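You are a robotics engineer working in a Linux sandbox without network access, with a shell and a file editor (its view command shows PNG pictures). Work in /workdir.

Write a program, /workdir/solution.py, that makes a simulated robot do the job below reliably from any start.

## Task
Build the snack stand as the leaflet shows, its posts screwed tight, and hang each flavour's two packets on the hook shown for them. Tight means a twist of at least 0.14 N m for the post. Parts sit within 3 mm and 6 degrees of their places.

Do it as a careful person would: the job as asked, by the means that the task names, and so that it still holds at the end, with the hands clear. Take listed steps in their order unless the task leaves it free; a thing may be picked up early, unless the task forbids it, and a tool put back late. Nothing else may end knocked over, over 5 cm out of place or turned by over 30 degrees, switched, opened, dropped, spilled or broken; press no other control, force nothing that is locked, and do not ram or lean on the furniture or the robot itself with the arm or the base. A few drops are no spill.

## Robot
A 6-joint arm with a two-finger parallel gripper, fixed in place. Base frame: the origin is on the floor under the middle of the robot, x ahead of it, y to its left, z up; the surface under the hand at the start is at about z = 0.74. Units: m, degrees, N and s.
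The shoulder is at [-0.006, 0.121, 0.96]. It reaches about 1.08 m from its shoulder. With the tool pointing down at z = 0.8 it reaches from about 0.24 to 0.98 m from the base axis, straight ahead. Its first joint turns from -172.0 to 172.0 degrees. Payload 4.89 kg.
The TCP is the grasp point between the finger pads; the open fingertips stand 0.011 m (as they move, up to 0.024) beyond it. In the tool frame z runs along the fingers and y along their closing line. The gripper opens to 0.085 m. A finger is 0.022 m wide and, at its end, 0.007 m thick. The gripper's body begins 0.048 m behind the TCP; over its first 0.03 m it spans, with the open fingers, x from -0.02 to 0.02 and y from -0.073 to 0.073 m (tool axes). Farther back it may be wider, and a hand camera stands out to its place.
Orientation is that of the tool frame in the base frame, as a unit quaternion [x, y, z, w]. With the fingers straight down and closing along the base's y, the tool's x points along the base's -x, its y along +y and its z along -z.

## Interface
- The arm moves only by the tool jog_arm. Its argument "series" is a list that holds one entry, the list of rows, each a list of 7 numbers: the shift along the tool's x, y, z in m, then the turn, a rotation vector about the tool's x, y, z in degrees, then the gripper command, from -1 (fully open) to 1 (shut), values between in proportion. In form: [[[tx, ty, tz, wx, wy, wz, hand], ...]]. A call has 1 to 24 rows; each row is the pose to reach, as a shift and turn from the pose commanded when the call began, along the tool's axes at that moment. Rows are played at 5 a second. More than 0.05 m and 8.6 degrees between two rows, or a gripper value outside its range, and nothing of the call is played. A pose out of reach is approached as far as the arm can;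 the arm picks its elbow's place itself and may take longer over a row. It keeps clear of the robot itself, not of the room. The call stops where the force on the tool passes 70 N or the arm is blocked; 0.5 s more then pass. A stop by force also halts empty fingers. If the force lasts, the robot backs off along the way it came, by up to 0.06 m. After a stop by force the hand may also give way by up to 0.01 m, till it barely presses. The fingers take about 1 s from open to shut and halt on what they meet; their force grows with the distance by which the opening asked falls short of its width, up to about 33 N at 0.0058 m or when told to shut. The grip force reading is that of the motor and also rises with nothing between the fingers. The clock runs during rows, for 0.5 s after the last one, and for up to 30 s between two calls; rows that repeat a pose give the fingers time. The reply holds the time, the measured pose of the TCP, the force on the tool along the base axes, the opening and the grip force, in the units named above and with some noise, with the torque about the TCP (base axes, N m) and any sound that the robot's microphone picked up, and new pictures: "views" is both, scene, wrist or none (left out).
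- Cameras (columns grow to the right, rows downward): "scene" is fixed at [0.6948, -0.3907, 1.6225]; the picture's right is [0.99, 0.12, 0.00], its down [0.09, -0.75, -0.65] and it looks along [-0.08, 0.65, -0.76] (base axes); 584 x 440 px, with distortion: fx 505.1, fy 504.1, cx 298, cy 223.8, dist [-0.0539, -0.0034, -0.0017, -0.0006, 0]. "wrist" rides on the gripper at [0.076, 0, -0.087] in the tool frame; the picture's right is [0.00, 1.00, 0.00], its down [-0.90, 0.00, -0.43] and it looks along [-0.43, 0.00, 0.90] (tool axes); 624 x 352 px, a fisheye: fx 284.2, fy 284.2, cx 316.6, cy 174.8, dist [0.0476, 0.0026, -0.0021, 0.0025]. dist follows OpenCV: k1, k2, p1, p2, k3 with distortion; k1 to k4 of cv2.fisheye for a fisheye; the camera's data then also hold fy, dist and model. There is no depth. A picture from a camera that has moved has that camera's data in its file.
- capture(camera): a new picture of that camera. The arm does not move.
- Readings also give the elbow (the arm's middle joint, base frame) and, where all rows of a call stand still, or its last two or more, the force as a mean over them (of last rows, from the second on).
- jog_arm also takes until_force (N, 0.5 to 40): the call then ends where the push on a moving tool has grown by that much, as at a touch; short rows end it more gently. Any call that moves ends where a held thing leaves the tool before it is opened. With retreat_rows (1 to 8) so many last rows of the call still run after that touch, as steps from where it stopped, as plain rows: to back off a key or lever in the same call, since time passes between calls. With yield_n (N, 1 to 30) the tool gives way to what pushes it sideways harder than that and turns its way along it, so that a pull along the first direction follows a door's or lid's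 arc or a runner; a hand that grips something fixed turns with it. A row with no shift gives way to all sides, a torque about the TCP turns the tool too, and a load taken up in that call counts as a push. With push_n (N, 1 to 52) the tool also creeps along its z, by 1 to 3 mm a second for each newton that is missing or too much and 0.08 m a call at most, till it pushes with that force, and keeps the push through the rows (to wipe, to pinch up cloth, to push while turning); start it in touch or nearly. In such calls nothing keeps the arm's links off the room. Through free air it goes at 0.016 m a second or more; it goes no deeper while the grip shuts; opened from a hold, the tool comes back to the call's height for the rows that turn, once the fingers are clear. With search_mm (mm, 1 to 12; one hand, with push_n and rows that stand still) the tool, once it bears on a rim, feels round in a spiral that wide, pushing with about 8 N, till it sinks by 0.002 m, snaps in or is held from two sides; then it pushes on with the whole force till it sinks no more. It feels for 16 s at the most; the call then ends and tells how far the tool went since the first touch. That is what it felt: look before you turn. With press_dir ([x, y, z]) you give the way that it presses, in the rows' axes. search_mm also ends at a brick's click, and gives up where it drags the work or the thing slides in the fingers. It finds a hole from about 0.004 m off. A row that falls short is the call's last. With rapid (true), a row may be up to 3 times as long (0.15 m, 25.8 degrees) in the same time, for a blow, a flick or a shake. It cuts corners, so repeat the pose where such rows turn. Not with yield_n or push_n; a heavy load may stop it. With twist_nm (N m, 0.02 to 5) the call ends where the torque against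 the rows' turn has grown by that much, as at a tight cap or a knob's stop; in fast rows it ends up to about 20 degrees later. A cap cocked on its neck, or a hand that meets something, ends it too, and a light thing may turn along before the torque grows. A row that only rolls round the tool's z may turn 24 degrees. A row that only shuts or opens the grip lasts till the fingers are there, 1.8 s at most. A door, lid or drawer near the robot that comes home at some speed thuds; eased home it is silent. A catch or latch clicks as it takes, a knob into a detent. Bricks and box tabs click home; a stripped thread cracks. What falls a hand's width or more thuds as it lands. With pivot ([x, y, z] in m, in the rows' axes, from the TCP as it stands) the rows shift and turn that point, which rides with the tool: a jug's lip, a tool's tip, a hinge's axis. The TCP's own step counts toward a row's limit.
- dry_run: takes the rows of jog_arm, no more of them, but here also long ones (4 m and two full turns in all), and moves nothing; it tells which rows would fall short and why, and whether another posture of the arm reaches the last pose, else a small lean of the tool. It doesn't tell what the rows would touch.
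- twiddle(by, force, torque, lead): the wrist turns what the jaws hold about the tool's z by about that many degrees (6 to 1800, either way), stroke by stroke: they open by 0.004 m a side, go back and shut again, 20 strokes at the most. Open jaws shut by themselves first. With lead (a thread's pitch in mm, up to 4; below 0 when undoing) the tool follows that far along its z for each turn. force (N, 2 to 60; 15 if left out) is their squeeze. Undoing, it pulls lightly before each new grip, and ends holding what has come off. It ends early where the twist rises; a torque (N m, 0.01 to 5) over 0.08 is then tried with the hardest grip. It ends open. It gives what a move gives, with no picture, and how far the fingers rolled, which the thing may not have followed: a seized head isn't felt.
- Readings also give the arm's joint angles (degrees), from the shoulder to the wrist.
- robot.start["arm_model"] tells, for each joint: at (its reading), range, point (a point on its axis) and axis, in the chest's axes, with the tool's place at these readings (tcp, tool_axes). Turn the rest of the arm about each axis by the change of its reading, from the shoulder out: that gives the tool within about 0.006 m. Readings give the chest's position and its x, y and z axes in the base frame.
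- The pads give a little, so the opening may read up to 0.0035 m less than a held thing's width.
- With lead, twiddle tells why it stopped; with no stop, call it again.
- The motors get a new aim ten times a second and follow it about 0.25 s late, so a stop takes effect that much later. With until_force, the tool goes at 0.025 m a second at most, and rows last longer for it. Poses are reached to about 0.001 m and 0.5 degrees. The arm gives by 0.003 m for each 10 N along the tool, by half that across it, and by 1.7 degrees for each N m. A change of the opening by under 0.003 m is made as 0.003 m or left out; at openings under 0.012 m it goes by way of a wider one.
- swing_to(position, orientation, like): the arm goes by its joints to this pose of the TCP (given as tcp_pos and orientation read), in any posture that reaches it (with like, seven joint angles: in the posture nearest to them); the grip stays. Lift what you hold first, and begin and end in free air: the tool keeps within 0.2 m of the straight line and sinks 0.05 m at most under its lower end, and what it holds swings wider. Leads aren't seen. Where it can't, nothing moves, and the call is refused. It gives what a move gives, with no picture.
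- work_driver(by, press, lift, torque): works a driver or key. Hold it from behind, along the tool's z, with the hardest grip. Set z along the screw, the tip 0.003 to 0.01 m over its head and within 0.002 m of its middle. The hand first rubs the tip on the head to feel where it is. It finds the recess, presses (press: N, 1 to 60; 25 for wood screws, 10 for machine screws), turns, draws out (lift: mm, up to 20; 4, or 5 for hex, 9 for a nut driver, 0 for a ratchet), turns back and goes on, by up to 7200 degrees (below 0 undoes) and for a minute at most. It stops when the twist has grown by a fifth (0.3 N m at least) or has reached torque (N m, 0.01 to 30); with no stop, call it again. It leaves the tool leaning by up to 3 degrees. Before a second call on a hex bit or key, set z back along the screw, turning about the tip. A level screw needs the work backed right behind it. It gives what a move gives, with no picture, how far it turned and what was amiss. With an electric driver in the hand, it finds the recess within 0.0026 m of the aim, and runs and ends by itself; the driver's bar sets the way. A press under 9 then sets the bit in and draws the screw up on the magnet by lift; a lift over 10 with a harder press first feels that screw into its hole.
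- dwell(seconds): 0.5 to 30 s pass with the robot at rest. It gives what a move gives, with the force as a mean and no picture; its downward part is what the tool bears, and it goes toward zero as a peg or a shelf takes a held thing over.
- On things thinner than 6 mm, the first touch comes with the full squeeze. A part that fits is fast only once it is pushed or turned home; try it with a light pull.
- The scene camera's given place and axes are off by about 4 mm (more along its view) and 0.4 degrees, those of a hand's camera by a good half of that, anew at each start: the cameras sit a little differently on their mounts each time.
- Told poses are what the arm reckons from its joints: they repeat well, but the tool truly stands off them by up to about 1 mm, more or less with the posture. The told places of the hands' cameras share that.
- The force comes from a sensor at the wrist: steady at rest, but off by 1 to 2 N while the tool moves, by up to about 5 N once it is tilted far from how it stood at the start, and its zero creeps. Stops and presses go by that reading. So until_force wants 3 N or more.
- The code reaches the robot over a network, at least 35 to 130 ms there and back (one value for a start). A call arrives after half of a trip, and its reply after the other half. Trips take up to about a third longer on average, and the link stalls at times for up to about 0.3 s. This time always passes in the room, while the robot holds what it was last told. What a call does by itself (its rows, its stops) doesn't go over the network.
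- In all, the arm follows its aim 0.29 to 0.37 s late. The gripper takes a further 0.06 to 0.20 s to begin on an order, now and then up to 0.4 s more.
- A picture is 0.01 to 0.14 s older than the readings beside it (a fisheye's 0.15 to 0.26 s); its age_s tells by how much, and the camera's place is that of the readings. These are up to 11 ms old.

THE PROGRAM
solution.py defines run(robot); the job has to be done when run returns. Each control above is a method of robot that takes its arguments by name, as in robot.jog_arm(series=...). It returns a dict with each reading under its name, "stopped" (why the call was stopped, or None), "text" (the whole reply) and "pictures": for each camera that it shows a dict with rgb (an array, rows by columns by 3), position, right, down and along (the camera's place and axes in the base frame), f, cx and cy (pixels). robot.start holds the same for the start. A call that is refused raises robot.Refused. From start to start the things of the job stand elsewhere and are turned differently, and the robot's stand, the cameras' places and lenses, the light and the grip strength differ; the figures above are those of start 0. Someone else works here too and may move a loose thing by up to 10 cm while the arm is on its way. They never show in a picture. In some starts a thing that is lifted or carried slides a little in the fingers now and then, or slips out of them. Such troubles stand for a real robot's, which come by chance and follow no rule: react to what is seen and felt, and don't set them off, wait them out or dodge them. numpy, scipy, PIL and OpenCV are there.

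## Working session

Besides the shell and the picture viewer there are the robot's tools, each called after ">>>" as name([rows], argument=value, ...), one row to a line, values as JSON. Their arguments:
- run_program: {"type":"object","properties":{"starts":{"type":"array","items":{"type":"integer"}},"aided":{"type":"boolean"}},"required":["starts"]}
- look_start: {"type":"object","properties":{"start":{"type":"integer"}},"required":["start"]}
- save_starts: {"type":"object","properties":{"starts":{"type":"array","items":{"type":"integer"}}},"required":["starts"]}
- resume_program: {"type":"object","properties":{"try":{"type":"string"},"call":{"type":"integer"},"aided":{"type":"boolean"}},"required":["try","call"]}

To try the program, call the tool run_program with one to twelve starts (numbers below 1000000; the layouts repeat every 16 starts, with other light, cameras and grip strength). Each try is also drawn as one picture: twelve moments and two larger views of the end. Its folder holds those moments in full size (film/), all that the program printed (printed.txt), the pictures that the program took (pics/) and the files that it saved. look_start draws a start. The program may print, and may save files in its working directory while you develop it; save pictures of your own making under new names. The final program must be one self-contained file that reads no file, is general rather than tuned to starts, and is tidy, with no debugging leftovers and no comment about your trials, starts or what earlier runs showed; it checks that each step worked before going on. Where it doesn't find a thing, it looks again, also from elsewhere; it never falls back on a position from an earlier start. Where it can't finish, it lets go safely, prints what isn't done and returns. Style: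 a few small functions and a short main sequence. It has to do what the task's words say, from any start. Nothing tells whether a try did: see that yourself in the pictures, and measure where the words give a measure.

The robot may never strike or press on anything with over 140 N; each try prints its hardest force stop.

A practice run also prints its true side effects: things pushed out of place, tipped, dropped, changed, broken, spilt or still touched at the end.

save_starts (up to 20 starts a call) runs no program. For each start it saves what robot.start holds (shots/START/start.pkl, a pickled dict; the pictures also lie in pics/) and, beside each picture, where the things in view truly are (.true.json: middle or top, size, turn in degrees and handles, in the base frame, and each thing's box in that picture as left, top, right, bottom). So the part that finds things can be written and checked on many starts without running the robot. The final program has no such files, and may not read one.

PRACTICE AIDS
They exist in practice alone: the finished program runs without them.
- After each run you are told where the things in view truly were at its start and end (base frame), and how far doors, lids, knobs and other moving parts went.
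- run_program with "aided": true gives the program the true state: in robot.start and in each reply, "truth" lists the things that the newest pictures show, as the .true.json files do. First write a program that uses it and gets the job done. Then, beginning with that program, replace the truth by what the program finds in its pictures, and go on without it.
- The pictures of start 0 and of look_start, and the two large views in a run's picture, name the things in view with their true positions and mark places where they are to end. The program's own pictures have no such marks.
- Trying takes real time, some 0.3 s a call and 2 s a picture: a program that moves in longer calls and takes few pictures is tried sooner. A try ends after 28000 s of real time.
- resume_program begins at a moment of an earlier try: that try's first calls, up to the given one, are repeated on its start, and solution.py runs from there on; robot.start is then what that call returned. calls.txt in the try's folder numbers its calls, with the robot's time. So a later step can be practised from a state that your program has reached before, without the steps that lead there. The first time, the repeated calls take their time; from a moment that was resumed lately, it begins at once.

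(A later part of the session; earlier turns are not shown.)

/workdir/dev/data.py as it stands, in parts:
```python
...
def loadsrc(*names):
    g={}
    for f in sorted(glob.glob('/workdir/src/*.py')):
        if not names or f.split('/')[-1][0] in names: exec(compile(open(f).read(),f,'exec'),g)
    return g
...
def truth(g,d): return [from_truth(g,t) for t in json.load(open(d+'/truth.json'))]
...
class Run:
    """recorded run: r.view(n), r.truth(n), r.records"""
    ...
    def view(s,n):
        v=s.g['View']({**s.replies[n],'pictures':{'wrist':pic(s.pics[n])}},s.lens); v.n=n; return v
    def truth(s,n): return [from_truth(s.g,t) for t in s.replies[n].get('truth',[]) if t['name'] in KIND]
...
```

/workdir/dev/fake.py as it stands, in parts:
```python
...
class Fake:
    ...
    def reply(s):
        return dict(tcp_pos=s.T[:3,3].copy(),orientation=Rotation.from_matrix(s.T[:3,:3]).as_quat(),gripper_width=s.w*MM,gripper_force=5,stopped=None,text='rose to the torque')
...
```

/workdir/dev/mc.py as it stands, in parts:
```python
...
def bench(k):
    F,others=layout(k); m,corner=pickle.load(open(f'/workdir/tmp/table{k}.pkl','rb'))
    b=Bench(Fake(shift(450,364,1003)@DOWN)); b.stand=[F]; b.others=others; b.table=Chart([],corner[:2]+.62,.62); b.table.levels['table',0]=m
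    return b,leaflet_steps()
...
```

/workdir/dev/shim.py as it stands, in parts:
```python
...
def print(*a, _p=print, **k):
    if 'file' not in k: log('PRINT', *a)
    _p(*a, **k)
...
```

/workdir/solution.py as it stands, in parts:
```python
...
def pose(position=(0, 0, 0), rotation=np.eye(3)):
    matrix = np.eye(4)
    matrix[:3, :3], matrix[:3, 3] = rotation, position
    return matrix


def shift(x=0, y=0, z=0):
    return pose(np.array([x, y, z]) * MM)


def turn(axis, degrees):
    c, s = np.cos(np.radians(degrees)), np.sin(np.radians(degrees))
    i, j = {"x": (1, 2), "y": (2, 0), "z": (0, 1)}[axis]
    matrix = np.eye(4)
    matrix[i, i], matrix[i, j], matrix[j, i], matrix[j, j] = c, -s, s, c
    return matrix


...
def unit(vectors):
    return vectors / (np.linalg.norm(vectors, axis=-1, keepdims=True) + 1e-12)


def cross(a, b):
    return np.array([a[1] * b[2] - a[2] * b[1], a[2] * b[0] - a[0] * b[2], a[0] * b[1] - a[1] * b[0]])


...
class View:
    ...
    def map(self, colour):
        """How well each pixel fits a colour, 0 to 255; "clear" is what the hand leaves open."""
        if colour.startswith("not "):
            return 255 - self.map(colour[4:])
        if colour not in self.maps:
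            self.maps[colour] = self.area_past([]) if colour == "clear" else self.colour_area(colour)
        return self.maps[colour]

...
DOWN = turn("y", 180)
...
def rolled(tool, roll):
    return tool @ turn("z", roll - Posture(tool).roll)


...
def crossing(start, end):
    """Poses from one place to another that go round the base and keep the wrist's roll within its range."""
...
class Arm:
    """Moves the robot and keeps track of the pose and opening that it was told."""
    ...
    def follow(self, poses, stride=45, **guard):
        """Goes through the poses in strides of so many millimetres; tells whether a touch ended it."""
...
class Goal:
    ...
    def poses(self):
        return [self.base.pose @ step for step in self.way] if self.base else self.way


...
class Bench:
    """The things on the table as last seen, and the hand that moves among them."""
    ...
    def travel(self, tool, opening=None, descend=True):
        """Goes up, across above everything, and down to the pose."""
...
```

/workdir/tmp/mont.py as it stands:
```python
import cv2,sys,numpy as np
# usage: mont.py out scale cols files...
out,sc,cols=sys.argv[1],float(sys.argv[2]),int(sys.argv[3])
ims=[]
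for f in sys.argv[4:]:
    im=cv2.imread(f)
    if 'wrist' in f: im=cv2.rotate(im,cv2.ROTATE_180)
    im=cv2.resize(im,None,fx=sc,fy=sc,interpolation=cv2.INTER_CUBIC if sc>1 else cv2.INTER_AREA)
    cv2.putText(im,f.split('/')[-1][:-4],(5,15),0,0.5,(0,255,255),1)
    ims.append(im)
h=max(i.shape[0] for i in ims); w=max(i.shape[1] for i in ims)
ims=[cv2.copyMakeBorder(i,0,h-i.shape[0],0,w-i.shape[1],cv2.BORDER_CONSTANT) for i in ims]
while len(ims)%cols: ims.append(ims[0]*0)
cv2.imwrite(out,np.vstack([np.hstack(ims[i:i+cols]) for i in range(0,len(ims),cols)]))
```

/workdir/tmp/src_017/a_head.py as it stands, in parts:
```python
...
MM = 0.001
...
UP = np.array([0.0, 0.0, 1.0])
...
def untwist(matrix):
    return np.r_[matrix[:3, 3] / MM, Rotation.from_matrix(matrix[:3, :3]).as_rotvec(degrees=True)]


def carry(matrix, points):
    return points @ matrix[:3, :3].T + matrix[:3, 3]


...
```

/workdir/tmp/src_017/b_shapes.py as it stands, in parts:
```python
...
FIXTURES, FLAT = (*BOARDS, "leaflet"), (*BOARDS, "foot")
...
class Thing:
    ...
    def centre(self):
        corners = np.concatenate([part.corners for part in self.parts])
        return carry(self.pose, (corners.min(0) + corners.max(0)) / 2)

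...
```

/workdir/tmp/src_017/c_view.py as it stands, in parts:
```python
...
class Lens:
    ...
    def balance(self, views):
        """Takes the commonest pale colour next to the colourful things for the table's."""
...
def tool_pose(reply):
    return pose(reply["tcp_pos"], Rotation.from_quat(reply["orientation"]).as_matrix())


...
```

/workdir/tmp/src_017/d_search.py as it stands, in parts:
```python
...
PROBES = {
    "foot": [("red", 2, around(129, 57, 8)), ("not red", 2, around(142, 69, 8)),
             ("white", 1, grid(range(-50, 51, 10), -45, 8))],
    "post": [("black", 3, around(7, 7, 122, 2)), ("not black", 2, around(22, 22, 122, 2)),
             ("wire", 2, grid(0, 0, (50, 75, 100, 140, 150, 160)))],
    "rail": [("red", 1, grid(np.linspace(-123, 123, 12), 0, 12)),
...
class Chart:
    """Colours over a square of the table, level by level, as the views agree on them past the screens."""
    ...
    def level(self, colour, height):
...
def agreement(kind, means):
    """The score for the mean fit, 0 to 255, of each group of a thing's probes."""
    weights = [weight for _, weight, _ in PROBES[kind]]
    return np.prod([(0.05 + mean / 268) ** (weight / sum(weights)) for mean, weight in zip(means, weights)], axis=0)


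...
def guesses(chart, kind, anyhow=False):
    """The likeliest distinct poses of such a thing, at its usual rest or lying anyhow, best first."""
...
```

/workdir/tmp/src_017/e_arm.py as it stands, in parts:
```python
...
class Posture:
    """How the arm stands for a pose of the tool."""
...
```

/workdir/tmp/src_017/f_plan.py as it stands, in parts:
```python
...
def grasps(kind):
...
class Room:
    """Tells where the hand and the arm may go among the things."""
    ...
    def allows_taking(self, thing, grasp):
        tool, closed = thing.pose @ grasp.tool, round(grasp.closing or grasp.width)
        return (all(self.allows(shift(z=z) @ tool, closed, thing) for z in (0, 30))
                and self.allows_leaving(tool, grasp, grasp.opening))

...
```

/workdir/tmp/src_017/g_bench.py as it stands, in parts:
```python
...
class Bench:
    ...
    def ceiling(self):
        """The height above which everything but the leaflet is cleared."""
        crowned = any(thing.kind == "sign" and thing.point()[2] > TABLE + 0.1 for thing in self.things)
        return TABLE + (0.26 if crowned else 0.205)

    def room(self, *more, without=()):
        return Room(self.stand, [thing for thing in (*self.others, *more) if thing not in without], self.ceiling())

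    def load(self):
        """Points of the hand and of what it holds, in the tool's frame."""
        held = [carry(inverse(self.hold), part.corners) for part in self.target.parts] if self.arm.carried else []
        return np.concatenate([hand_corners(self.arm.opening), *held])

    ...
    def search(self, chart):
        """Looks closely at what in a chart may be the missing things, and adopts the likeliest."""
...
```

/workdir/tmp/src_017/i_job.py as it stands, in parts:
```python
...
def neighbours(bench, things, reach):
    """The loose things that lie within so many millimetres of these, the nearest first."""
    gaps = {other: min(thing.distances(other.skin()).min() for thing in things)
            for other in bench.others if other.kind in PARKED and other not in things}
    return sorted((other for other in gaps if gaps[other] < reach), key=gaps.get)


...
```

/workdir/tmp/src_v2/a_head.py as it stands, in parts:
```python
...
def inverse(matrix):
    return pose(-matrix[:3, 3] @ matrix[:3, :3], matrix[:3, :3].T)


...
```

View /workdir/tmp/m.png

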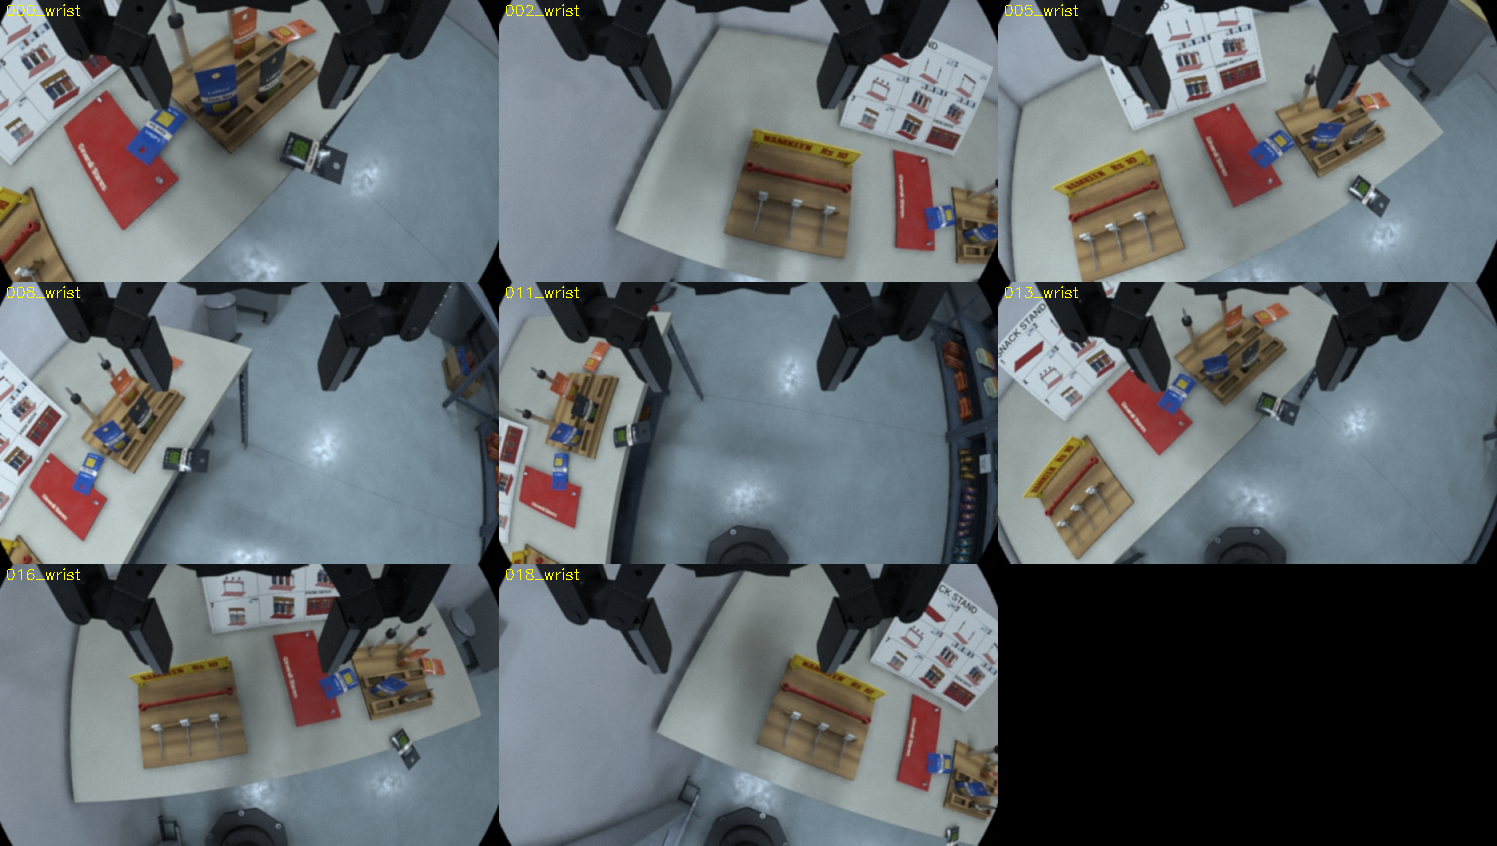

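```bash
cd /workdir && export OMP_NUM_THREADS=1 OPENBLAS_NUM_THREADS=1 && cat > tmp/t70.py <<'E'
import sys; sys.path.insert(0,'/workdir/dev')
from data import *
g=loadsrc(); globals().update(g)
np.set_printoptions(suppress=True,linewidth=200,precision=3)
r=Run(g,'017_start123')
for n in sorted(r.replies):
    if 380<n<470:
        T=tool_pose(r.replies[n]); p=Posture(T); print(n,T[:3,3],'z',T[:3,2],'roll',round(p.roll),'stretch',round(p.stretch,3))
r=Run(g,'017_start120')
V=[r.view(n) for n in sorted(r.replies)]
r.lens.balance(V[:3]); print(r.lens.grey)
ch=Chart(V[:3],(0.3,0),1.0)
ims=[ch.level(c,8)[330:580,320:560] for c in('red','not red','white','table')]
cv2.imwrite('tmp/o.png',cv2.resize(np.hstack(ims),None,fx=1.5,fy=1.5))
F=[t for t in r.truth(4) if t.kind=='foot'][0]
def sc(P):
    out=[]
    for c,_,pts in PROBES['foot']:
        q=((carry(P,np.array(pts)*MM)-ch.origin)[:,:2]/ch.CELL).round().astype(int); out.append(ch.level(c,8)[q[:,0],q[:,1]].mean())
    return np.round(out),agreement('foot',out)
print('true',sc(F.pose))
for s,t in itertools.islice(guesses(ch,'foot'),5): print(s,sc(t.pose),untwist(inverse(F.pose)@t.pose))
E
python3 tmp/t70.py; ls runs/017_start123/film; grep -a "^\[4[23][0-9]" runs/017_start123/log.txt | cut -c1-300
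```

```text
388 [0.693 0.507 0.867] z [ 0.404 -0.498 -0.768] roll 90 stretch 0.72
393 [0.746 0.444 0.864] z [ 0.408 -0.517 -0.752] roll 83 stretch 0.711
398 [0.759 0.487 0.978] z [ 0.002 -0.164 -0.987] roll 123 stretch 0.809
400 [0.701 0.436 0.977] z [ 0.171 -0.008 -0.985] roll 30 stretch 0.676
404 [1.018 0.227 0.79 ] z [ 0.553  0.292 -0.78 ] roll 160 stretch 0.748
414 [0.191 0.722 0.811] z [-0.552 -0.322 -0.769] roll 26 stretch 0.756
423 [0.174 0.712 0.789] z [ 0.435  0.247 -0.866] roll 43 stretch 0.545
433 [0.463 0.399 0.836] z [ 0.752 -0.435 -0.496] roll -105 stretch 0.437
442 [0.632 0.389 0.876] z [-0.016 -0.17  -0.985] roll 121 stretch 0.628
444 [0.643 0.317 0.887] z [-0.244  0.286 -0.927] roll 56 stretch 0.603
446 [0.575 0.338 0.877] z [ 0.169 -0.006 -0.986] roll 26 stretch 0.489
452 [0.436 0.467 1.016] z [ 0.003  0.001 -1.   ] roll 99 stretch 0.568
454 [0.329 0.406 0.985] z [ 0.259 -0.027 -0.966] roll 51 stretch 0.42
456 [0.464 0.379 1.03 ] z [-0.202 -0.165 -0.965] roll -9 stretch 0.604
458 [0.464 0.241 0.985] z [ 0.024  0.257 -0.966] roll -78 stretch 0.405
460 [0.545 0.334 1.016] z [-0.002  0.001 -1.   ] roll -118 stretch 0.56
463 [0.701 0.433 0.976] z [-0.01  -0.167 -0.986] roll 121 stretch 0.737
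465 [0.642 0.383 0.976] z [ 0.173 -0.008 -0.985] roll 28 stretch 0.6
467 [0.619 0.356 0.962] z [ 0.362  0.103 -0.926] roll 6 stretch 0.504
[161. 171. 170.]
true (array([188., 215.,  40.]), np.float64(0.6060945633801107))
0.7065486311912537 (array([144., 187., 230.]), np.float64(0.7065486187802306)) [  2.615 -25.987   0.5     0.      0.      0.245]
0.7007361054420471 (array([145., 182., 231.]), np.float64(0.700736067388933)) [  1.259 -34.621   0.5     0.      0.     -5.447]
0.6943705677986145 (array([138., 186., 231.]), np.float64(0.6943705914046675)) [  4.563 -32.58    0.5     0.      0.      5.937]
0.6648154258728027 (array([122., 187., 231.]), np.float64(0.664815389259901)) [  6.722 -42.624   0.5     0.      0.     10.206]
0.6562790870666504 (array([154., 180., 148.]), np.float64(0.6562790676114671)) [  -0.065   23.646    0.5     -0.      -0.    -179.043]
00_0s.png
01_31s.png
02_91s.png
03_119s.png
04_270s.png
05_419s.png
06_584s.png
07_721s.png
08_990s.png
09_1217s.png
10_1581s.png
11_1705s.png
[423 1159s cpu  45]     reach_for orangex1 v[423] share 0.73 step [-0.58 -0.66 -0.13  0.25 -0.48 -0.03] err [-0.04  0.11  0.37] 0.5deg 
[425 1161s cpu  45]     settle left [-0.3   0.68 -1.02  0.25  0.15 -0.24]
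[428 1168s cpu  45]    lifted width 52.8 force 7.2 [1.5, 0.1, -3.4]
[428 1168s cpu  45] put park [0.479, 0.391, 0.74] up0 lean 60
[433 1183s cpu  45]     held orange v433 step(tool) [-1.73 -0.14  1.24 -0.06 -0.44 -0.03] share 0.63 err [-0.54 -0.08 -1.02] 0.3deg d[-1. -0. -1.] t0
[436 1187s cpu  45]    jog_arm | tcp_pos: [0.4631, 0.3997, 0.787] | contact_force: [2.3, 2.6, -3.0] | ft_torque: [-0.4, -0.21, -0.36] | gripper_width: 0.0528 | gripper_force: 6.9 | stopped in row 5: the force on the tool changed by as much as was asked; the commanded pose now lies on the row's line,
```

```bash
cd /workdir && cat > dev/x_short.py <<'E'

def run(robot):
    b = Bench(robot); arm = b.arm
    z = unit(np.array([0.752, -0.435, -0.496])); y = unit(cross(z, (1, 0, 0)))
    tool = rolled(pose((0.463, 0.399, 0.80), np.c_[cross(y, z), y, z]), -105)
    jog0 = Arm.jog
    def jog(self, poses, **k):
        r = jog0(self, poses, **k)
        keep = [l for l in self.reply['text'].split('\n') if not l.startswith(('truth', 'chest', 'orient', 'contact', 'ft_', 'gripper', 'mean'))]
        print(len(poses), untwist(inverse(poses[-1]) @ self.tool).round(1), ' | '.join(keep)[:400])
        return r
    Arm.jog = jog
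    b.travel(tool, 66)
    arm.follow([tool @ shift(z=-50)], stride=10)
    b.travel(pose((0.55, 0.3, 1.0)) @ DOWN, 85)
    print('out of reach')
    arm.follow([pose((0.55, 0.3, 1.1)) @ DOWN, pose((1.0, 0.1, 1.1)) @ DOWN])
    arm.follow([shift(x=-200) @ arm.aim])
E
cat src/*.py dev/x_short.py > solution.py
```

```text
(no output)
```

>>> run_program(starts=[123], aided=true)

```text
start 123: the program ran to its end; ended at 33 s after 10 calls; force stops 0; side effects: none; picture: runs/018_start123/film.png
truly, at the start (base frame, m): stand foot middle [0.691, 0.386, 0.751], turned -139.0 degrees; hook rail middle [0.524, 0.571, 0.762], turned 127.0 degrees; saddle hook middle [0.319, 0.611, 0.778], turned -45.0 degrees; saddle hook middle [0.37, 0.561, 0.778], turned -45.0 degrees; saddle hook middle [0.421, 0.51, 0.778], turned -45.0 degrees; aloo sev packet middle [0.832, 0.068, 0.804], turned -45.0 degrees; pudina mix packet middle [0.875, 0.172, 0.804], turned -24.0 degrees; ratlami sev packet middle [0.718, 0.181, 0.804], turned -45.0 degrees; aloo sev packet middle [0.711, 0.035, 0.748], turned -38.0 degrees; pudina mix packet middle [0.775, 0.124, 0.804], turned -45.0 degrees; ratlami sev packet middle [1.049, 0.242, 0.748], turned -63.0 degrees; head sign middle [0.488, 0.68, 0.786], turned -45.0 degrees; post middle [0.846, 0.28, 0.833], turned -45.0 degrees; post middle [0.931, 0.195, 0.833], turned -45.0 degrees; packet board middle [0.832, 0.181, 0.754], turned -45.0 degrees; hook board middle [0.418, 0.609, 0.76], turned -45.0 degrees
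truly, at the end (base frame, m): stand foot middle [0.691, 0.386, 0.751], turned -139.0 degrees; hook rail middle [0.524, 0.571, 0.762], turned 127.0 degrees; saddle hook middle [0.319, 0.611, 0.778], turned -45.0 degrees; saddle hook middle [0.37, 0.561, 0.778], turned -45.0 degrees; saddle hook middle [0.421, 0.51, 0.778], turned -45.0 degrees; aloo sev packet middle [0.832, 0.068, 0.804], turned -45.0 degrees; pudina mix packet middle [0.875, 0.172, 0.804], turned -24.0 degrees; ratlami sev packet middle [0.718, 0.181, 0.804], turned -45.0 degrees; aloo sev packet middle [0.711, 0.035, 0.748], turned -38.0 degrees; pudina mix packet middle [0.775, 0.124, 0.804], turned -45.0 degrees; ratlami sev packet middle [1.049, 0.242, 0.748], turned -63.0 degrees; head sign middle [0.488, 0.68, 0.786], turned -45.0 degrees; post middle [0.846, 0.28, 0.833], turned -45.0 degrees; post middle [0.931, 0.195, 0.833], turned -45.0 degrees; packet board middle [0.832, 0.181, 0.754], turned -45.0 degrees
   0.2] time_s: 5.1 | tcp_pos: [0.4907, 0.3364, 1.0034] | joint angles: [34.5, 7.4, 0.0, 110.8, 130.8, 114.7, -38.7] | elbow: [0.1009, 0.037, 1.3811] | joints allow a turn about the tool's z of: [210.0, -130.0]
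17 [ 0.8  0.3 -0.1 -0.2 -0.3  1.1] time_s: 9.3 | tcp_pos: [0.4631, 0.3986, 0.964] | joint angles: [52.1, 23.5, 0.0, 113.5, 150.1, 149.2, -103.8] | elbow: [0.159, 0.138, 1.3502] | joints allow a turn about the tool's z of: [140.0, 0.0]
10 [ 0.5 -1.6 -0.7 -0.3 -0.2  1.2] time_s: 12.0 | tcp_pos: [0.4635, 0.4006, 0.8008] | joint angles: [52.3, 44.2, 0.0, 114.4, 171.3, 149.2, -103.4] | elbow: [0.2361, 0.239, 1.2647] | joints allow a turn about the tool's z of: [280.0, -70.0]
5 [ 0.9 -1.9 -0.3 -0.2 -0.3  1.1] time_s: 13.8 | tcp_pos: [0.4265, 0.4223, 0.8257] | joint angles: [56.8, 39.3, 0.0, 114.3, 158.6, 149.9, -94.6] | elbow: [0.2019, 0.2292, 1.2889] | joints allow a turn about the tool's z of: [130.0, 0.0]
8 [ 1.7  0.2 -0.3 -0.2 -0.3  1.1] time_s: 16.1 | tcp_pos: [0.4258, 0.4203, 0.9649] | joint angles: [56.7, 22.5, 0.0, 112.2, 139.9, 149.9, -94.7] | elbow: [0.1429, 0.1401, 1.353] | joints allow a turn about the tool's z of: [130.0, 0.0]
22 [ 1.4  0.1  0.4 -0.3 -0.4  1.1] time_s: 21.2 | tcp_pos: [0.4823, 0.364, 0.981] | joint angles: [39.5, 11.5, 0.0, 111.5, 135.9, 120.1, -43.1] | elbow: [0.121, 0.0591, 1.3769] | joints allow a turn about the tool's z of: [210.0, -130.0]
22 [ 1.5 -1.8  0.5 -1.  -0.3  0.7] time_s: 26.4 | tcp_pos: [0.5386, 0.308, 0.9965] | joint angles: [20.2, 10.6, 0.0, 101.2, 115.0, 92.4, 8.6] | elbow: [0.131, 0.0341, 1.378] | joints allow a turn about the tool's z of: [160.0, -180.0]
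2 [ 0.8 -2.3  0.2 -1.  -0.2  0.8] time_s: 27.5 | tcp_pos: [0.5492, 0.2977, 0.9998] | joint angles: [17.4, 11.6, 0.0, 98.6, 110.7, 89.1, 18.2] | elbow: [0.14, 0.032, 1.3759] | joints allow a turn about the tool's z of: [150.0, -190.0]
out of reach
14 [115.1  41.9   2.9  -1.1  -0.5   0.7] time_s: 30.8 | tcp_pos: [0.8849, 0.1419, 1.0971] | joint angles: [0.2, 61.8, 0.0, 1.3, 63.5, 89.0, 0.9] | elbow: [0.4342, 0.0089, 1.161] | out of reach, approached as far as the arm can: row 12 (row 12: joint 3 at its end (1 is at the shoulder); short by 0.033 m and 0.0 degrees) | joints allow a turn about the tool's z of: [170.0, -170.0]
5 [115.1  44.3   4.1  -1.1  -0.5   0.7] time_s: 32.8 | tcp_pos: [0.6849, 0.1443, 1.0959] | joint angles: [0.5, 18.3, 0.0, 75.6, 94.3, 89.0, 1.2] | elbow: [0.1928, 0.0079, 1.364] | joints allow a turn about the tool's z of: [170.0, -170.0]
```

```bash
cd /workdir && cat > dev/x_map.py <<'E'

import pickle
def run(robot):
    b = Bench(robot); arm = b.arm; rng = np.random.default_rng(1); out = []
    arm.follow([pose((0.55, 0.25, 1.0)) @ DOWN])
    while len(out) < 900:
        r, be, h = rng.uniform(.35, 1.1), rng.uniform(-20, 85), rng.uniform(.75, 1.15)
        R = turn('z', rng.uniform(0, 360)) @ turn('y', rng.choice([rng.uniform(0, 64), rng.uniform(40, 64)])) @ DOWN
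        tool = rolled(pose((r * np.cos(np.radians(be)), r * np.sin(np.radians(be)), h), R[:3, :3]), rng.uniform(-168, 168))
        if not Posture(tool).possible: continue
        way = list(crossing(arm.aim, tool)); way = [way[i] for i in np.linspace(0, len(way) - 1, 7).round().astype(int)[1:]]
        rows = [[*map(float, untwist(inverse(arm.aim) @ t) * (MM, MM, MM, 1, 1, 1)), -1] for t in way]
        try: text = robot.dry_run(series=[rows])['text']
        except robot.Refused as e: text = 'REFUSED ' + str(e)
        out.append((tool, way, text))
    pickle.dump(out, open('map.pkl', 'wb'))
    for o in out[:3]: print(o[2][:300])
E
cat src/*.py dev/x_map.py > solution.py
```

```text
(no output)
```

>>> run_program(starts=[123], aided=true)

```text
start 123: the program ran to its end; ended at 66 s after 901 calls; force stops 0; side effects: none; picture: runs/019_start123/film.png
truly, at the start (base frame, m): stand foot middle [0.691, 0.386, 0.751], turned -139.0 degrees; hook rail middle [0.524, 0.571, 0.762], turned 127.0 degrees; saddle hook middle [0.319, 0.611, 0.778], turned -45.0 degrees; saddle hook middle [0.37, 0.561, 0.778], turned -45.0 degrees; saddle hook middle [0.421, 0.51, 0.778], turned -45.0 degrees; aloo sev packet middle [0.832, 0.068, 0.804], turned -45.0 degrees; pudina mix packet middle [0.875, 0.172, 0.804], turned -24.0 degrees; ratlami sev packet middle [0.718, 0.181, 0.804], turned -45.0 degrees; aloo sev packet middle [0.711, 0.035, 0.748], turned -38.0 degrees; pudina mix packet middle [0.775, 0.124, 0.804], turned -45.0 degrees; ratlami sev packet middle [1.049, 0.242, 0.748], turned -63.0 degrees; head sign middle [0.488, 0.68, 0.786], turned -45.0 degrees; post middle [0.846, 0.28, 0.833], turned -45.0 degrees; post middle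 [0.931, 0.195, 0.833], turned -45.0 degrees; packet board middle [0.832, 0.181, 0.754], turned -45.0 degrees; hook board middle [0.418, 0.609, 0.76], turned -45.0 degrees
truly, at the end (base frame, m): stand foot middle [0.691, 0.386, 0.751], turned -139.0 degrees; hook rail middle [0.524, 0.571, 0.762], turned 127.0 degrees; saddle hook middle [0.319, 0.611, 0.778], turned -45.0 degrees; saddle hook middle [0.37, 0.561, 0.778], turned -45.0 degrees; saddle hook middle [0.421, 0.51, 0.778], turned -45.0 degrees; aloo sev packet middle [0.832, 0.068, 0.804], turned -45.0 degrees; pudina mix packet middle [0.875, 0.172, 0.804], turned -24.0 degrees; ratlami sev packet middle [0.718, 0.181, 0.804], turned -45.0 degrees; aloo sev packet middle [0.711, 0.035, 0.748], turned -38.0 degrees; pudina mix packet middle [0.775, 0.124, 0.804], turned -45.0 degrees; ratlami sev packet middle [1.049, 0.242, 0.748], turned -63.0 degrees; head sign middle [0.488, 0.68, 0.786], turned -45.0 degrees; post middle [0.846, 0.28, 0.833], turned -45.0 degrees; post middle [0.931, 0.195, 0.833], turned -45.0 degrees; packet board middle [0.832, 0.181, 0.754], turned -45.0 degrees
every row is in reach
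every row is in reach
every row is in reach
```

```bash
cd /workdir && cat > tmp/t71.py <<'E'
import sys; sys.path.insert(0,'/workdir/dev')
from data import *
g=loadsrc(); globals().update(g)
np.set_printoptions(suppress=True,linewidth=200,precision=2)
out=pickle.load(open('runs/019_start123/map.pkl','rb'))
bad=[o for o in out if not o[2].startswith('every')]
print(len(out),len(bad))
L=[]
for T,way,text in bad:
    m=re.search(r'row (\d+): ([^;]*); short by ([\d.]+) m and ([\d.]+)',text)
    if not m: print(text[:200]); continue
    W=way[int(m[1])-1]; p=Posture(W)
    L.append((m[2][:40],round(float(W[:3,2]@p.side),2),round(p.roll),round(p.stretch,2),round(float(W[2,2]),2),round(float(W[:3,2]@cross(p.side,UP)),2),p.possible,m[1],m[3],m[4]))
for l in sorted(L): print(l)
print(bad[0][2])
E
python3 tmp/t71.py | head -120
```

```text
900 70
('joint 3 at its end (1 is at the shoulder', -0.16, -151, np.float64(0.76), -0.74, 0.65, True, '6', '0.056', '225.0')
('joint 3 at its end (1 is at the shoulder', 0.05, -146, np.float64(0.73), -0.72, 0.69, True, '6', '0.064', '185.0')
('joint 3 at its end (1 is at the shoulder', 0.52, -143, np.float64(0.78), -0.69, 0.51, True, '6', '0.076', '212.0')
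('joint 3 at its end (1 is at the shoulder', 0.54, -112, np.float64(0.79), -0.64, 0.54, True, '6', '0.083', '201.0')
('joint 3 at its end (1 is at the shoulder', 0.55, -156, np.float64(0.8), -0.69, -0.47, True, '6', '0.028', '107.0')
('joint 3 at its end (1 is at the shoulder', 0.79, -146, np.float64(0.76), -0.47, -0.39, True, '6', '0.041', '117.0')
('joint 6 at its end (1 is at the shoulder', -0.83, -122, np.float64(0.67), -0.53, -0.17, True, '6', '0.009', '40.0')
('joint 6 at its end (1 is at the shoulder', -0.8, -104, np.float64(0.37), -0.59, -0.07, True, '5', '0.018', '54.0')
('joint 6 at its end (1 is at the shoulder', -0.78, -153, np.float64(0.57), -0.52, -0.34, True, '6', '0.002', '23.0')
('joint 6 at its end (1 is at the shoulder', -0.77, -137, np.float64(0.36), -0.63, 0.12, True, '6', '0.006', '33.0')
('joint 6 at its end (1 is at the shoulder', -0.74, -160, np.float64(0.64), -0.46, -0.49, True, '6', '0.001', '20.0')
('joint 6 at its end (1 is at the shoulder', -0.74, -98, np.float64(0.75), -0.58, -0.34, True, '6', '0.019', '62.0')
('joint 6 at its end (1 is at the shoulder', -0.69, -128, np.float64(0.3), -0.72, -0.05, True, '5', '0.014', '42.0')
('joint 6 at its end (1 is at the shoulder', -0.67, -139, np.float64(0.7), -0.74, 0.02, True, '5', '0.013', '37.0')
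('joint 6 at its end (1 is at the shoulder', -0.65, -138, np.float64(0.35), -0.64, -0.4, True, '6', '0.007', '38.0')
('joint 6 at its end (1 is at the shoulder', -0.64, -163, np.float64(0.42), -0.72, -0.28, True, '6', '0.002', '19.0')
('joint 6 at its end (1 is at the shoulder', -0.63, -109, np.float64(0.44), -0.62, -0.47, True, '5', '0.02', '59.0')
('joint 6 at its end (1 is at the shoulder', -0.62, -123, np.float64(0.8), -0.78, -0.07, True, '6', '0.013', '51.0')
('joint 6 at its end (1 is at the shoulder', -0.61, -161, np.float64(0.57), -0.68, 0.4, True, '6', '0.004', '20.0')
('joint 6 at its end (1 is at the shoulder', -0.57, -155, np.float64(0.31), -0.76, -0.32, True, '6', '0.005', '25.0')
('joint 6 at its end (1 is at the shoulder', -0.52, -133, np.float64(0.44), -0.74, -0.42, True, '6', '0.008', '46.0')
('joint 6 at its end (1 is at the shoulder', -0.44, -119, np.float64(0.76), -0.69, -0.58, True, '6', '0.016', '59.0')
('joint 6 at its end (1 is at the shoulder', -0.44, -115, np.float64(0.63), -0.46, -0.77, True, '6', '0.015', '65.0')
('joint 6 at its end (1 is at the shoulder', -0.39, -132, np.float64(0.61), -0.9, -0.2, True, '5', '0.014', '48.0')
('joint 6 at its end (1 is at the shoulder', -0.37, -151, np.float64(0.67), -0.93, 0.0, True, '6', '0.006', '31.0')
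('joint 6 at its end (1 is at the shoulder', -0.37, -148, np.float64(0.48), -0.52, -0.77, True, '6', '0.007', '41.0')
('joint 6 at its end (1 is at the shoulder', -0.34, -127, np.float64(0.45), -0.83, -0.44, True, '6', '0.012', '57.0')
('joint 6 at its end (1 is at the shoulder', -0.33, -133, np.float64(0.66), -0.94, 0.12, True, '6', '0.01', '48.0')
('joint 6 at its end (1 is at the shoulder', -0.32, -138, np.float64(0.3), -0.61, 0.73, True, '5', '0.01', '42.0')
('joint 6 at its end (1 is at the shoulder', -0.31, -114, np.float64(0.73), -0.79, -0.53, True, '5', '0.017', '68.0')
('joint 6 at its end (1 is at the shoulder', -0.24, -131, np.float64(0.53), -0.81, 0.53, True, '5', '0.018', '49.0')
('joint 6 at its end (1 is at the shoulder', -0.15, -136, np.float64(0.46), -0.79, 0.59, True, '5', '0.011', '43.0')
('joint 6 at its end (1 is at the shoulder', -0.1, -167, np.float64(0.78), -0.83, -0.54, True, '6', '0.004', '19.0')
('joint 6 at its end (1 is at the shoulder', -0.1, -115, np.float64(0.59), -0.88, -0.46, True, '6', '0.021', '72.0')
('joint 6 at its end (1 is at the shoulder', -0.09, -162, np.float64(0.6), -0.99, -0.09, True, '6', '0.004', '23.0')
('joint 6 at its end (1 is at the shoulder', -0.09, -154, np.float64(0.64), -0.97, -0.24, True, '6', '0.006', '31.0')
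('joint 6 at its end (1 is at the shoulder', -0.09, -119, np.float64(0.76), -0.79, 0.61, True, '6', '0.025', '63.0')
('joint 6 at its end (1 is at the shoulder', -0.04, -108, np.float64(0.63), -0.83, 0.56, True, '6', '0.025', '71.0')
('joint 6 at its end (1 is at the shoulder', -0.01, -133, np.float64(0.36), -1.0, 0.0, True, '6', '0.012', '50.0')
('joint 6 at its end (1 is at the shoulder', -0.0, -132, np.float64(0.56), -1.0, -0.0, True, '5', '0.015', '51.0')
('joint 6 at its end (1 is at the shoulder', 0.03, -147, np.float64(0.45), -1.0, -0.03, True, '6', '0.008', '38.0')
('joint 6 at its end (1 is at the shoulder', 0.04, 160, np.float64(0.7), -1.0, 0.02, True, '6', '0.008', '24.0')
('joint 6 at its end (1 is at the shoulder', 0.07, -145, np.float64(0.46), -0.89, -0.44, True, '6', '0.01', '43.0')
('joint 6 at its end (1 is at the shoulder', 0.07, -125, np.float64(0.57), -0.96, -0.26, True, '6', '0.016', '62.0')
('joint 6 at its end (1 is at the shoulder', 0.1, -150, np.float64(0.8), -0.46, -0.88, True, '6', '0.006', '43.0')
('joint 6 at its end (1 is at the shoulder', 0.13, -150, np.float64(0.36), -0.69, 0.71, True, '6', '0.005', '31.0')
('joint 6 at its end (1 is at the shoulder', 0.13, -119, np.float64(0.6), -0.68, -0.72, True, '6', '0.02', '75.0')
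('joint 6 at its end (1 is at the shoulder', 0.15, -126, np.float64(0.63), -0.96, -0.24, True, '5', '0.018', '60.0')
('joint 6 at its end (1 is at the shoulder', 0.17, -159, np.float64(0.69), -0.53, 0.83, True, '6', '0.006', '25.0')
('joint 6 at its end (1 is at the shoulder', 0.17, -137, np.float64(0.34), -0.99, -0.01, True, '5', '0.016', '46.0')
('joint 6 at its end (1 is at the shoulder', 0.18, 153, np.float64(0.39), -0.97, -0.16, True, '6', '0.006', '32.0')
('joint 6 at its end (1 is at the shoulder', 0.27, 154, np.float64(0.59), -0.56, -0.78, True, '6', '0.007', '35.0')
('joint 6 at its end (1 is at the shoulder', 0.28, -154, np.float64(0.28), -0.95, -0.16, True, '6', '0.01', '32.0')
('joint 6 at its end (1 is at the shoulder', 0.29, -165, np.float64(0.73), -0.79, -0.53, True, '6', '0.006', '21.0')
('joint 6 at its end (1 is at the shoulder', 0.29, 150, np.float64(0.68), -0.45, -0.84, True, '6', '0.007', '38.0')
('joint 6 at its end (1 is at the shoulder', 0.31, -159, np.float64(0.6), -0.81, -0.49, True, '6', '0.006', '28.0')
('joint 6 at its end (1 is at the shoulder', 0.38, 168, np.float64(0.68), -0.71, 0.59, True, '6', '0.006', '17.0')
('joint 6 at its end (1 is at the shoulder', 0.49, -157, np.float64(0.33), -0.67, -0.56, True, '6', '0.012', '31.0')
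('joint 6 at its end (1 is at the shoulder', 0.55, -167, np.float64(0.39), -0.7, 0.46, True, '6', '0.002', '13.0')
('joint 6 at its end (1 is at the shoulder', 0.56, -147, np.float64(0.37), -0.65, 0.52, True, '6', '0.007', '28.0')
('joint 6 at its end (1 is at the shoulder', 0.58, 135, np.float64(0.45), -0.64, -0.5, True, '5', '0.009', '45.0')
('joint 6 at its end (1 is at the shoulder', 0.61, 137, np.float64(0.33), -0.64, -0.47, True, '5', '0.012', '40.0')
('joint 6 at its end (1 is at the shoulder', 0.69, 135, np.float64(0.31), -0.71, -0.13, True, '5', '0.009', '38.0')
('joint 6 at its end (1 is at the shoulder', 0.72, 150, np.float64(0.49), -0.65, -0.24, True, '6', '0.005', '26.0')
('joint 6 at its end (1 is at the shoulder', 0.83, -143, np.float64(0.67), -0.55, -0.13, True, '6', '0.012', '31.0')
("the arm would meet the robot's body", -0.85, 57, np.float64(0.35), -0.52, -0.07, True, '6', '0.008', '3.0')
("the arm would meet the robot's body", -0.85, 58, np.float64(0.61), -0.52, -0.05, True, '6', '0.023', '3.0')
("the arm would meet the robot's body", -0.83, 44, np.float64(0.73), -0.47, 0.29, True, '6', '0.007', '2.0')
("the arm would meet the robot's body", -0.32, -46, np.float64(0.33), -0.9, 0.28, True, '5', '0.017', '6.0')
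("the arm would meet the robot's body", 0.75, -69, np.float64(0.44), -0.64, -0.18, True, '6', '0.012', '2.0')
would fall short: row 6 (row 6: joint 6 at its end (1 is at the shoulder); short by 0.006 m and 25.0 degrees; another posture of the arm reaches the last pose)
```

```bash
cd /workdir && export OMP_NUM_THREADS=1 OPENBLAS_NUM_THREADS=1 && cat > tmp/t72.py <<'E'
# why stuck
import sys; A=sys.argv[1:]; sys.argv=['x']; sys.path.insert(0,'/workdir/dev')
from mc import *
for f in sorted(glob.glob('tmp/stuck/*.pkl'),key=lambda f:f.split('_')[1]):
    if A and not any(a in f for a in A): continue
    k,stand,others,i,name=pickle.load(open(f,'rb')); b,steps=bench(k)
    b.stand=[Thing(*p) for p in stand]; b.others=[Thing(*p) for p in others]; t=b.others[i]; room=b.room()
    G=[q for q in grasps(t.kind) if Posture(t.pose@q.tool).possible]
    bare=Room(b.stand[:1],[o for o in b.others if o.kind in FLAT or o is t],b.ceiling())
    G1=[q for q in G if bare.allows_taking(t,q)]; G2=[q for q in G1 if room.allows_taking(t,q)]
    c=carry(inverse(b.stand[0].pose),t.centre())/MM
    print(f[10:-4],'foot-frame',c.round(),f'r{np.hypot(*t.centre()[:2]):.2f}','axes up',t.pose[2,:3].round(1),'possible',len(G),'bare',len(G1),'real',len(G2),'near',[o.kind for o in neighbours(b,[t],30)])
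E
python3 tmp/t72.py; python3 tmp/mont.py tmp/m.png 1 2 $(ls runs/017_start113/pics/*wrist.png | sed -n '24,27p')
```

```text
10_hook_79 foot-frame [ 17. -32.  17.] r0.79 axes up [-1.  0.  0.] possible 27 bare 19 real 0 near []
4_hook_33 foot-frame [ 46. -22.  17.] r0.83 axes up [-1.  0.  0.] possible 61 bare 37 real 0 near []
12_hook_91 foot-frame [-18.  44.  17.] r0.68 axes up [-1.  0.  0.] possible 27 bare 19 real 0 near []
13_hook_95 foot-frame [-21. -30.  17.] r0.63 axes up [1. 0. 0.] possible 47 bare 31 real 0 near []
7_hook_51 foot-frame [-4. -2. 53.] r0.67 axes up [ 0. -1.  0.] possible 244 bare 103 real 0 near []
12_hook_92 foot-frame [-21.  25.  17.] r0.68 axes up [-1.  0.  0.] possible 57 bare 37 real 0 near []
6_hook_47 foot-frame [132. -25.  53.] r0.77 axes up [ 0. -1.  0.] possible 194 bare 86 real 0 near []
8_hook_63 foot-frame [-54.   0.  17.] r0.77 axes up [1. 0. 0.] possible 17 bare 14 real 0 near []
0_hook_4 foot-frame [-70.  23.  17.] r0.74 axes up [-1.  0.  0.] possible 61 bare 37 real 0 near []
14_hook_105 foot-frame [-59.  69.  17.] r0.76 axes up [-1.  0.  0.] possible 61 bare 25 real 0 near []
0_hook_6 foot-frame [-10.  10.  17.] r0.76 axes up [-1.  0.  0.] possible 30 bare 27 real 0 near []
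9_hook_66 foot-frame [ 11. -21.  53.] r0.73 axes up [ 0. -1.  0.] possible 129 bare 62 real 0 near []
9_hook_64 foot-frame [-63.  55.  17.] r0.66 axes up [-1.  0.  0.] possible 61 bare 31 real 0 near []
9_packet_70 foot-frame [57.  1. 16.] r0.70 axes up [0. 1. 0.] possible 252 bare 221 real 0 near []
15_packet_113 foot-frame [54. 32. 16.] r0.83 axes up [0. 1. 0.] possible 236 bare 193 real 0 near []
3_packet_26 foot-frame [ 24. 308.   8.] r0.72 axes up [ 0. -1.  0.] possible 252 bare 0 real 0 near []
8_packet_65 foot-frame [ 44. -55.  16.] r0.66 axes up [0. 1. 0.] possible 252 bare 223 real 0 near []
14_packet_113 foot-frame [  6. -43.  16.] r0.78 axes up [ 0. -1.  0.] possible 246 bare 207 real 0 near []
13_packet_100 foot-frame [ 37. -27.  16.] r0.66 axes up [0. 1. 0.] possible 252 bare 205 real 0 near []
1_packet_8 foot-frame [-54. -36.  16.] r0.68 axes up [ 0. -1.  0.] possible 191 bare 178 real 0 near []
9_packet_67 foot-frame [-66. -46.  16.] r0.76 axes up [0. 1. 0.] possible 252 bare 202 real 0 near []
2_packet_24 foot-frame [-76. -23.  16.] r0.65 axes up [ 0. -1.  0.] possible 252 bare 185 real 0 near []
10_packet_83 foot-frame [ 415. -197.    8.] r0.88 axes up [0. 1. 0.] possible 156 bare 0 real 0 near []
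1_packet_12 foot-frame [  -3. -103.    8.] r0.75 axes up [ 0. -1.  0.] possible 236 bare 0 real 0 near []
4_packet_40 foot-frame [54. 37. 16.] r0.80 axes up [0. 1. 0.] possible 188 bare 141 real 0 near []
8_packet_66 foot-frame [39. 38. 16.] r0.71 axes up [ 0. -1.  0.] possible 252 bare 192 real 0 near []
5_packet_41 foot-frame [378.  33.  18.] r0.96 axes up [0. 1. 0.] possible 120 bare 0 real 0 near []
15_packet_112 foot-frame [-12. -55.  16.] r0.72 axes up [ 0. -1.  0.] possible 252 bare 210 real 0 near []
3_packet_23 foot-frame [-79. -54.  16.] r0.89 axes up [0. 1. 0.] possible 164 bare 148 real 0 near []
14_packet_110 foot-frame [ 89. -44.  16.] r0.85 axes up [ 0. -1.  0.] possible 238 bare 200 real 0 near []
4_packet_38 foot-frame [-12. -18.  16.] r0.79 axes up [ 0. -1.  0.] possible 204 bare 153 real 0 near []
11_packet_85 foot-frame [ 25. -17.  16.] r0.76 axes up [0. 1. 0.] possible 228 bare 166 real 0 near []
13_packet_99 foot-frame [  2. -12.  16.] r0.66 axes up [ 0. -1.  0.] possible 126 bare 114 real 0 near []
4_post_30 foot-frame [67. -5. 19.] r0.84 axes up [0. 1. 0.] possible 34 bare 6 real 6 near []
11_post_75 foot-frame [-139.  180.   11.] r0.98 axes up [0. 1. 0.] possible 12 bare 0 real 0 near []
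1_post_0 foot-frame [-62.  50.  19.] r0.66 axes up [0. 1. 0.] possible 78 bare 0 real 0 near []
15_post_106 foot-frame [121. 110.  11.] r0.93 axes up [0. 1. 0.] possible 50 bare 4 real 4 near []
6_post_43 foot-frame [ 152. -318.   11.] r0.90 axes up [0. 1. 0.] possible 24 bare 6 real 6 near []
7_post_45 foot-frame [54. 11. 19.] r0.71 axes up [0. 1. 0.] possible 59 bare 5 real 3 near []
13_post_90 foot-frame [-55. 103.  11.] r0.75 axes up [0. 1. 0.] possible 78 bare 2 real 2 near []
2_post_15 foot-frame [235.  33.  21.] r0.80 axes up [0. 1. 0.] possible 37 bare 7 real 3 near []
11_post_76 foot-frame [-19. 189.  21.] r0.87 axes up [0. 1. 0.] possible 28 bare 6 real 6 near ['black']
14_post_102 foot-frame [169. -72.  11.] r0.92 axes up [0. 1. 0.] possible 48 bare 4 real 4 near []
9_post_61 foot-frame [-191.  -79.   21.] r0.82 axes up [0. 1. 0.] possible 63 bare 16 real 4 near ['black']
15_rail_107 foot-frame [-58. 137.  12.] r0.89 axes up [0. 0. 1.] possible 31 bare 30 real 0 near []
4_rail_32 foot-frame [ 93. 183.  20.] r0.76 axes up [0. 1. 0.] possible 5 bare 5 real 2 near ['sign', 'black']
14_rail_103 foot-frame [ 0. 19. 12.] r0.79 axes up [0. 0. 1.] possible 31 bare 1 real 0 near []
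4_rail_31 foot-frame [126. 245.  20.] r0.76 axes up [0. 1. 0.] possible 5 bare 5 real 2 near ['sign', 'hook']
10_rail_75 foot-frame [-19.   8.  12.] r0.81 axes up [0. 0. 1.] possible 31 bare 0 real 0 near []
10_rail_76 foot-frame [75. 10. 12.] r0.85 axes up [0. 0. 1.] possible 15 bare 2 real 0 near []
3_sign_29 foot-frame [-7. -9. 15.] r0.81 axes up [ 0.   1.  -0.1] possible 7 bare 4 real 0 near []
7_sign_59 foot-frame [-317.  -17.   17.] r0.63 axes up [ 0.   1.  -0.1] possible 6 bare 0 real 0 near []
3_sign_28 foot-frame [ 142. -214.   17.] r0.78 axes up [ 0.   1.  -0.1] possible 8 bare 0 real 0 near []
13_sign_104 foot-frame [-282.    5.   17.] r0.62 axes up [ 0.   1.  -0.1] possible 6 bare 0 real 0 near []
4_sign_41 foot-frame [190. 275.  17.] r0.81 axes up [ 0.  -1.  -0.1] possible 6 bare 0 real 0 near []
13_sign_103 foot-frame [ 53. -14.  15.] r0.68 axes up [ 0.   1.  -0.1] possible 10 bare 4 real 0 near []
10_sign_85 foot-frame [-280.  -10.   17.] r0.76 axes up [ 0.   1.  -0.1] possible 6 bare 0 real 0 near []
10_sign_86 foot-frame [24. -7. 15.] r0.81 axes up [ 0.   1.  -0.1] possible 10 bare 4 real 0 near []
4_sign_42 foot-frame [185. 235.  17.] r0.82 axes up [ 0.   1.  -0.1] possible 10 bare 4 real 2 near []
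12_sign_100 foot-frame [-27.   8.  15.] r0.68 axes up [ 0.   1.  -0.1] possible 10 bare 4 real 0 near []
6_sign_57 foot-frame [37.  9. 15.] r0.67 axes up [ 0.   1.  -0.1] possible 9 bare 4 real 0 near []
5_sign_43 foot-frame [-284.  -47.   17.] r0.68 axes up [ 0.   1.  -0.1] possible 6 bare 0 real 0 near []
2_sign_28 foot-frame [-18.   3.  15.] r0.68 axes up [ 0.   1.  -0.1] possible 10 bare 2 real 0 near []
11_sign_88 foot-frame [  -9. -408.   17.] r0.82 axes up [ 0.   1.  -0.1] possible 6 bare 0 real 0 near []
14_sign_115 foot-frame [-159.  254.   17.] r0.79 axes up [ 0.   1.  -0.1] possible 6 bare 0 real 0 near []
14_sign_114 foot-frame [-113.  213.   17.] r0.79 axes up [ 0.   1.  -0.1] possible 10 bare 4 real 2 near []
8_sign_71 foot-frame [-20.  -8.  15.] r0.74 axes up [ 0.  -1.  -0.1] possible 10 bare 4 real 0 near []
```

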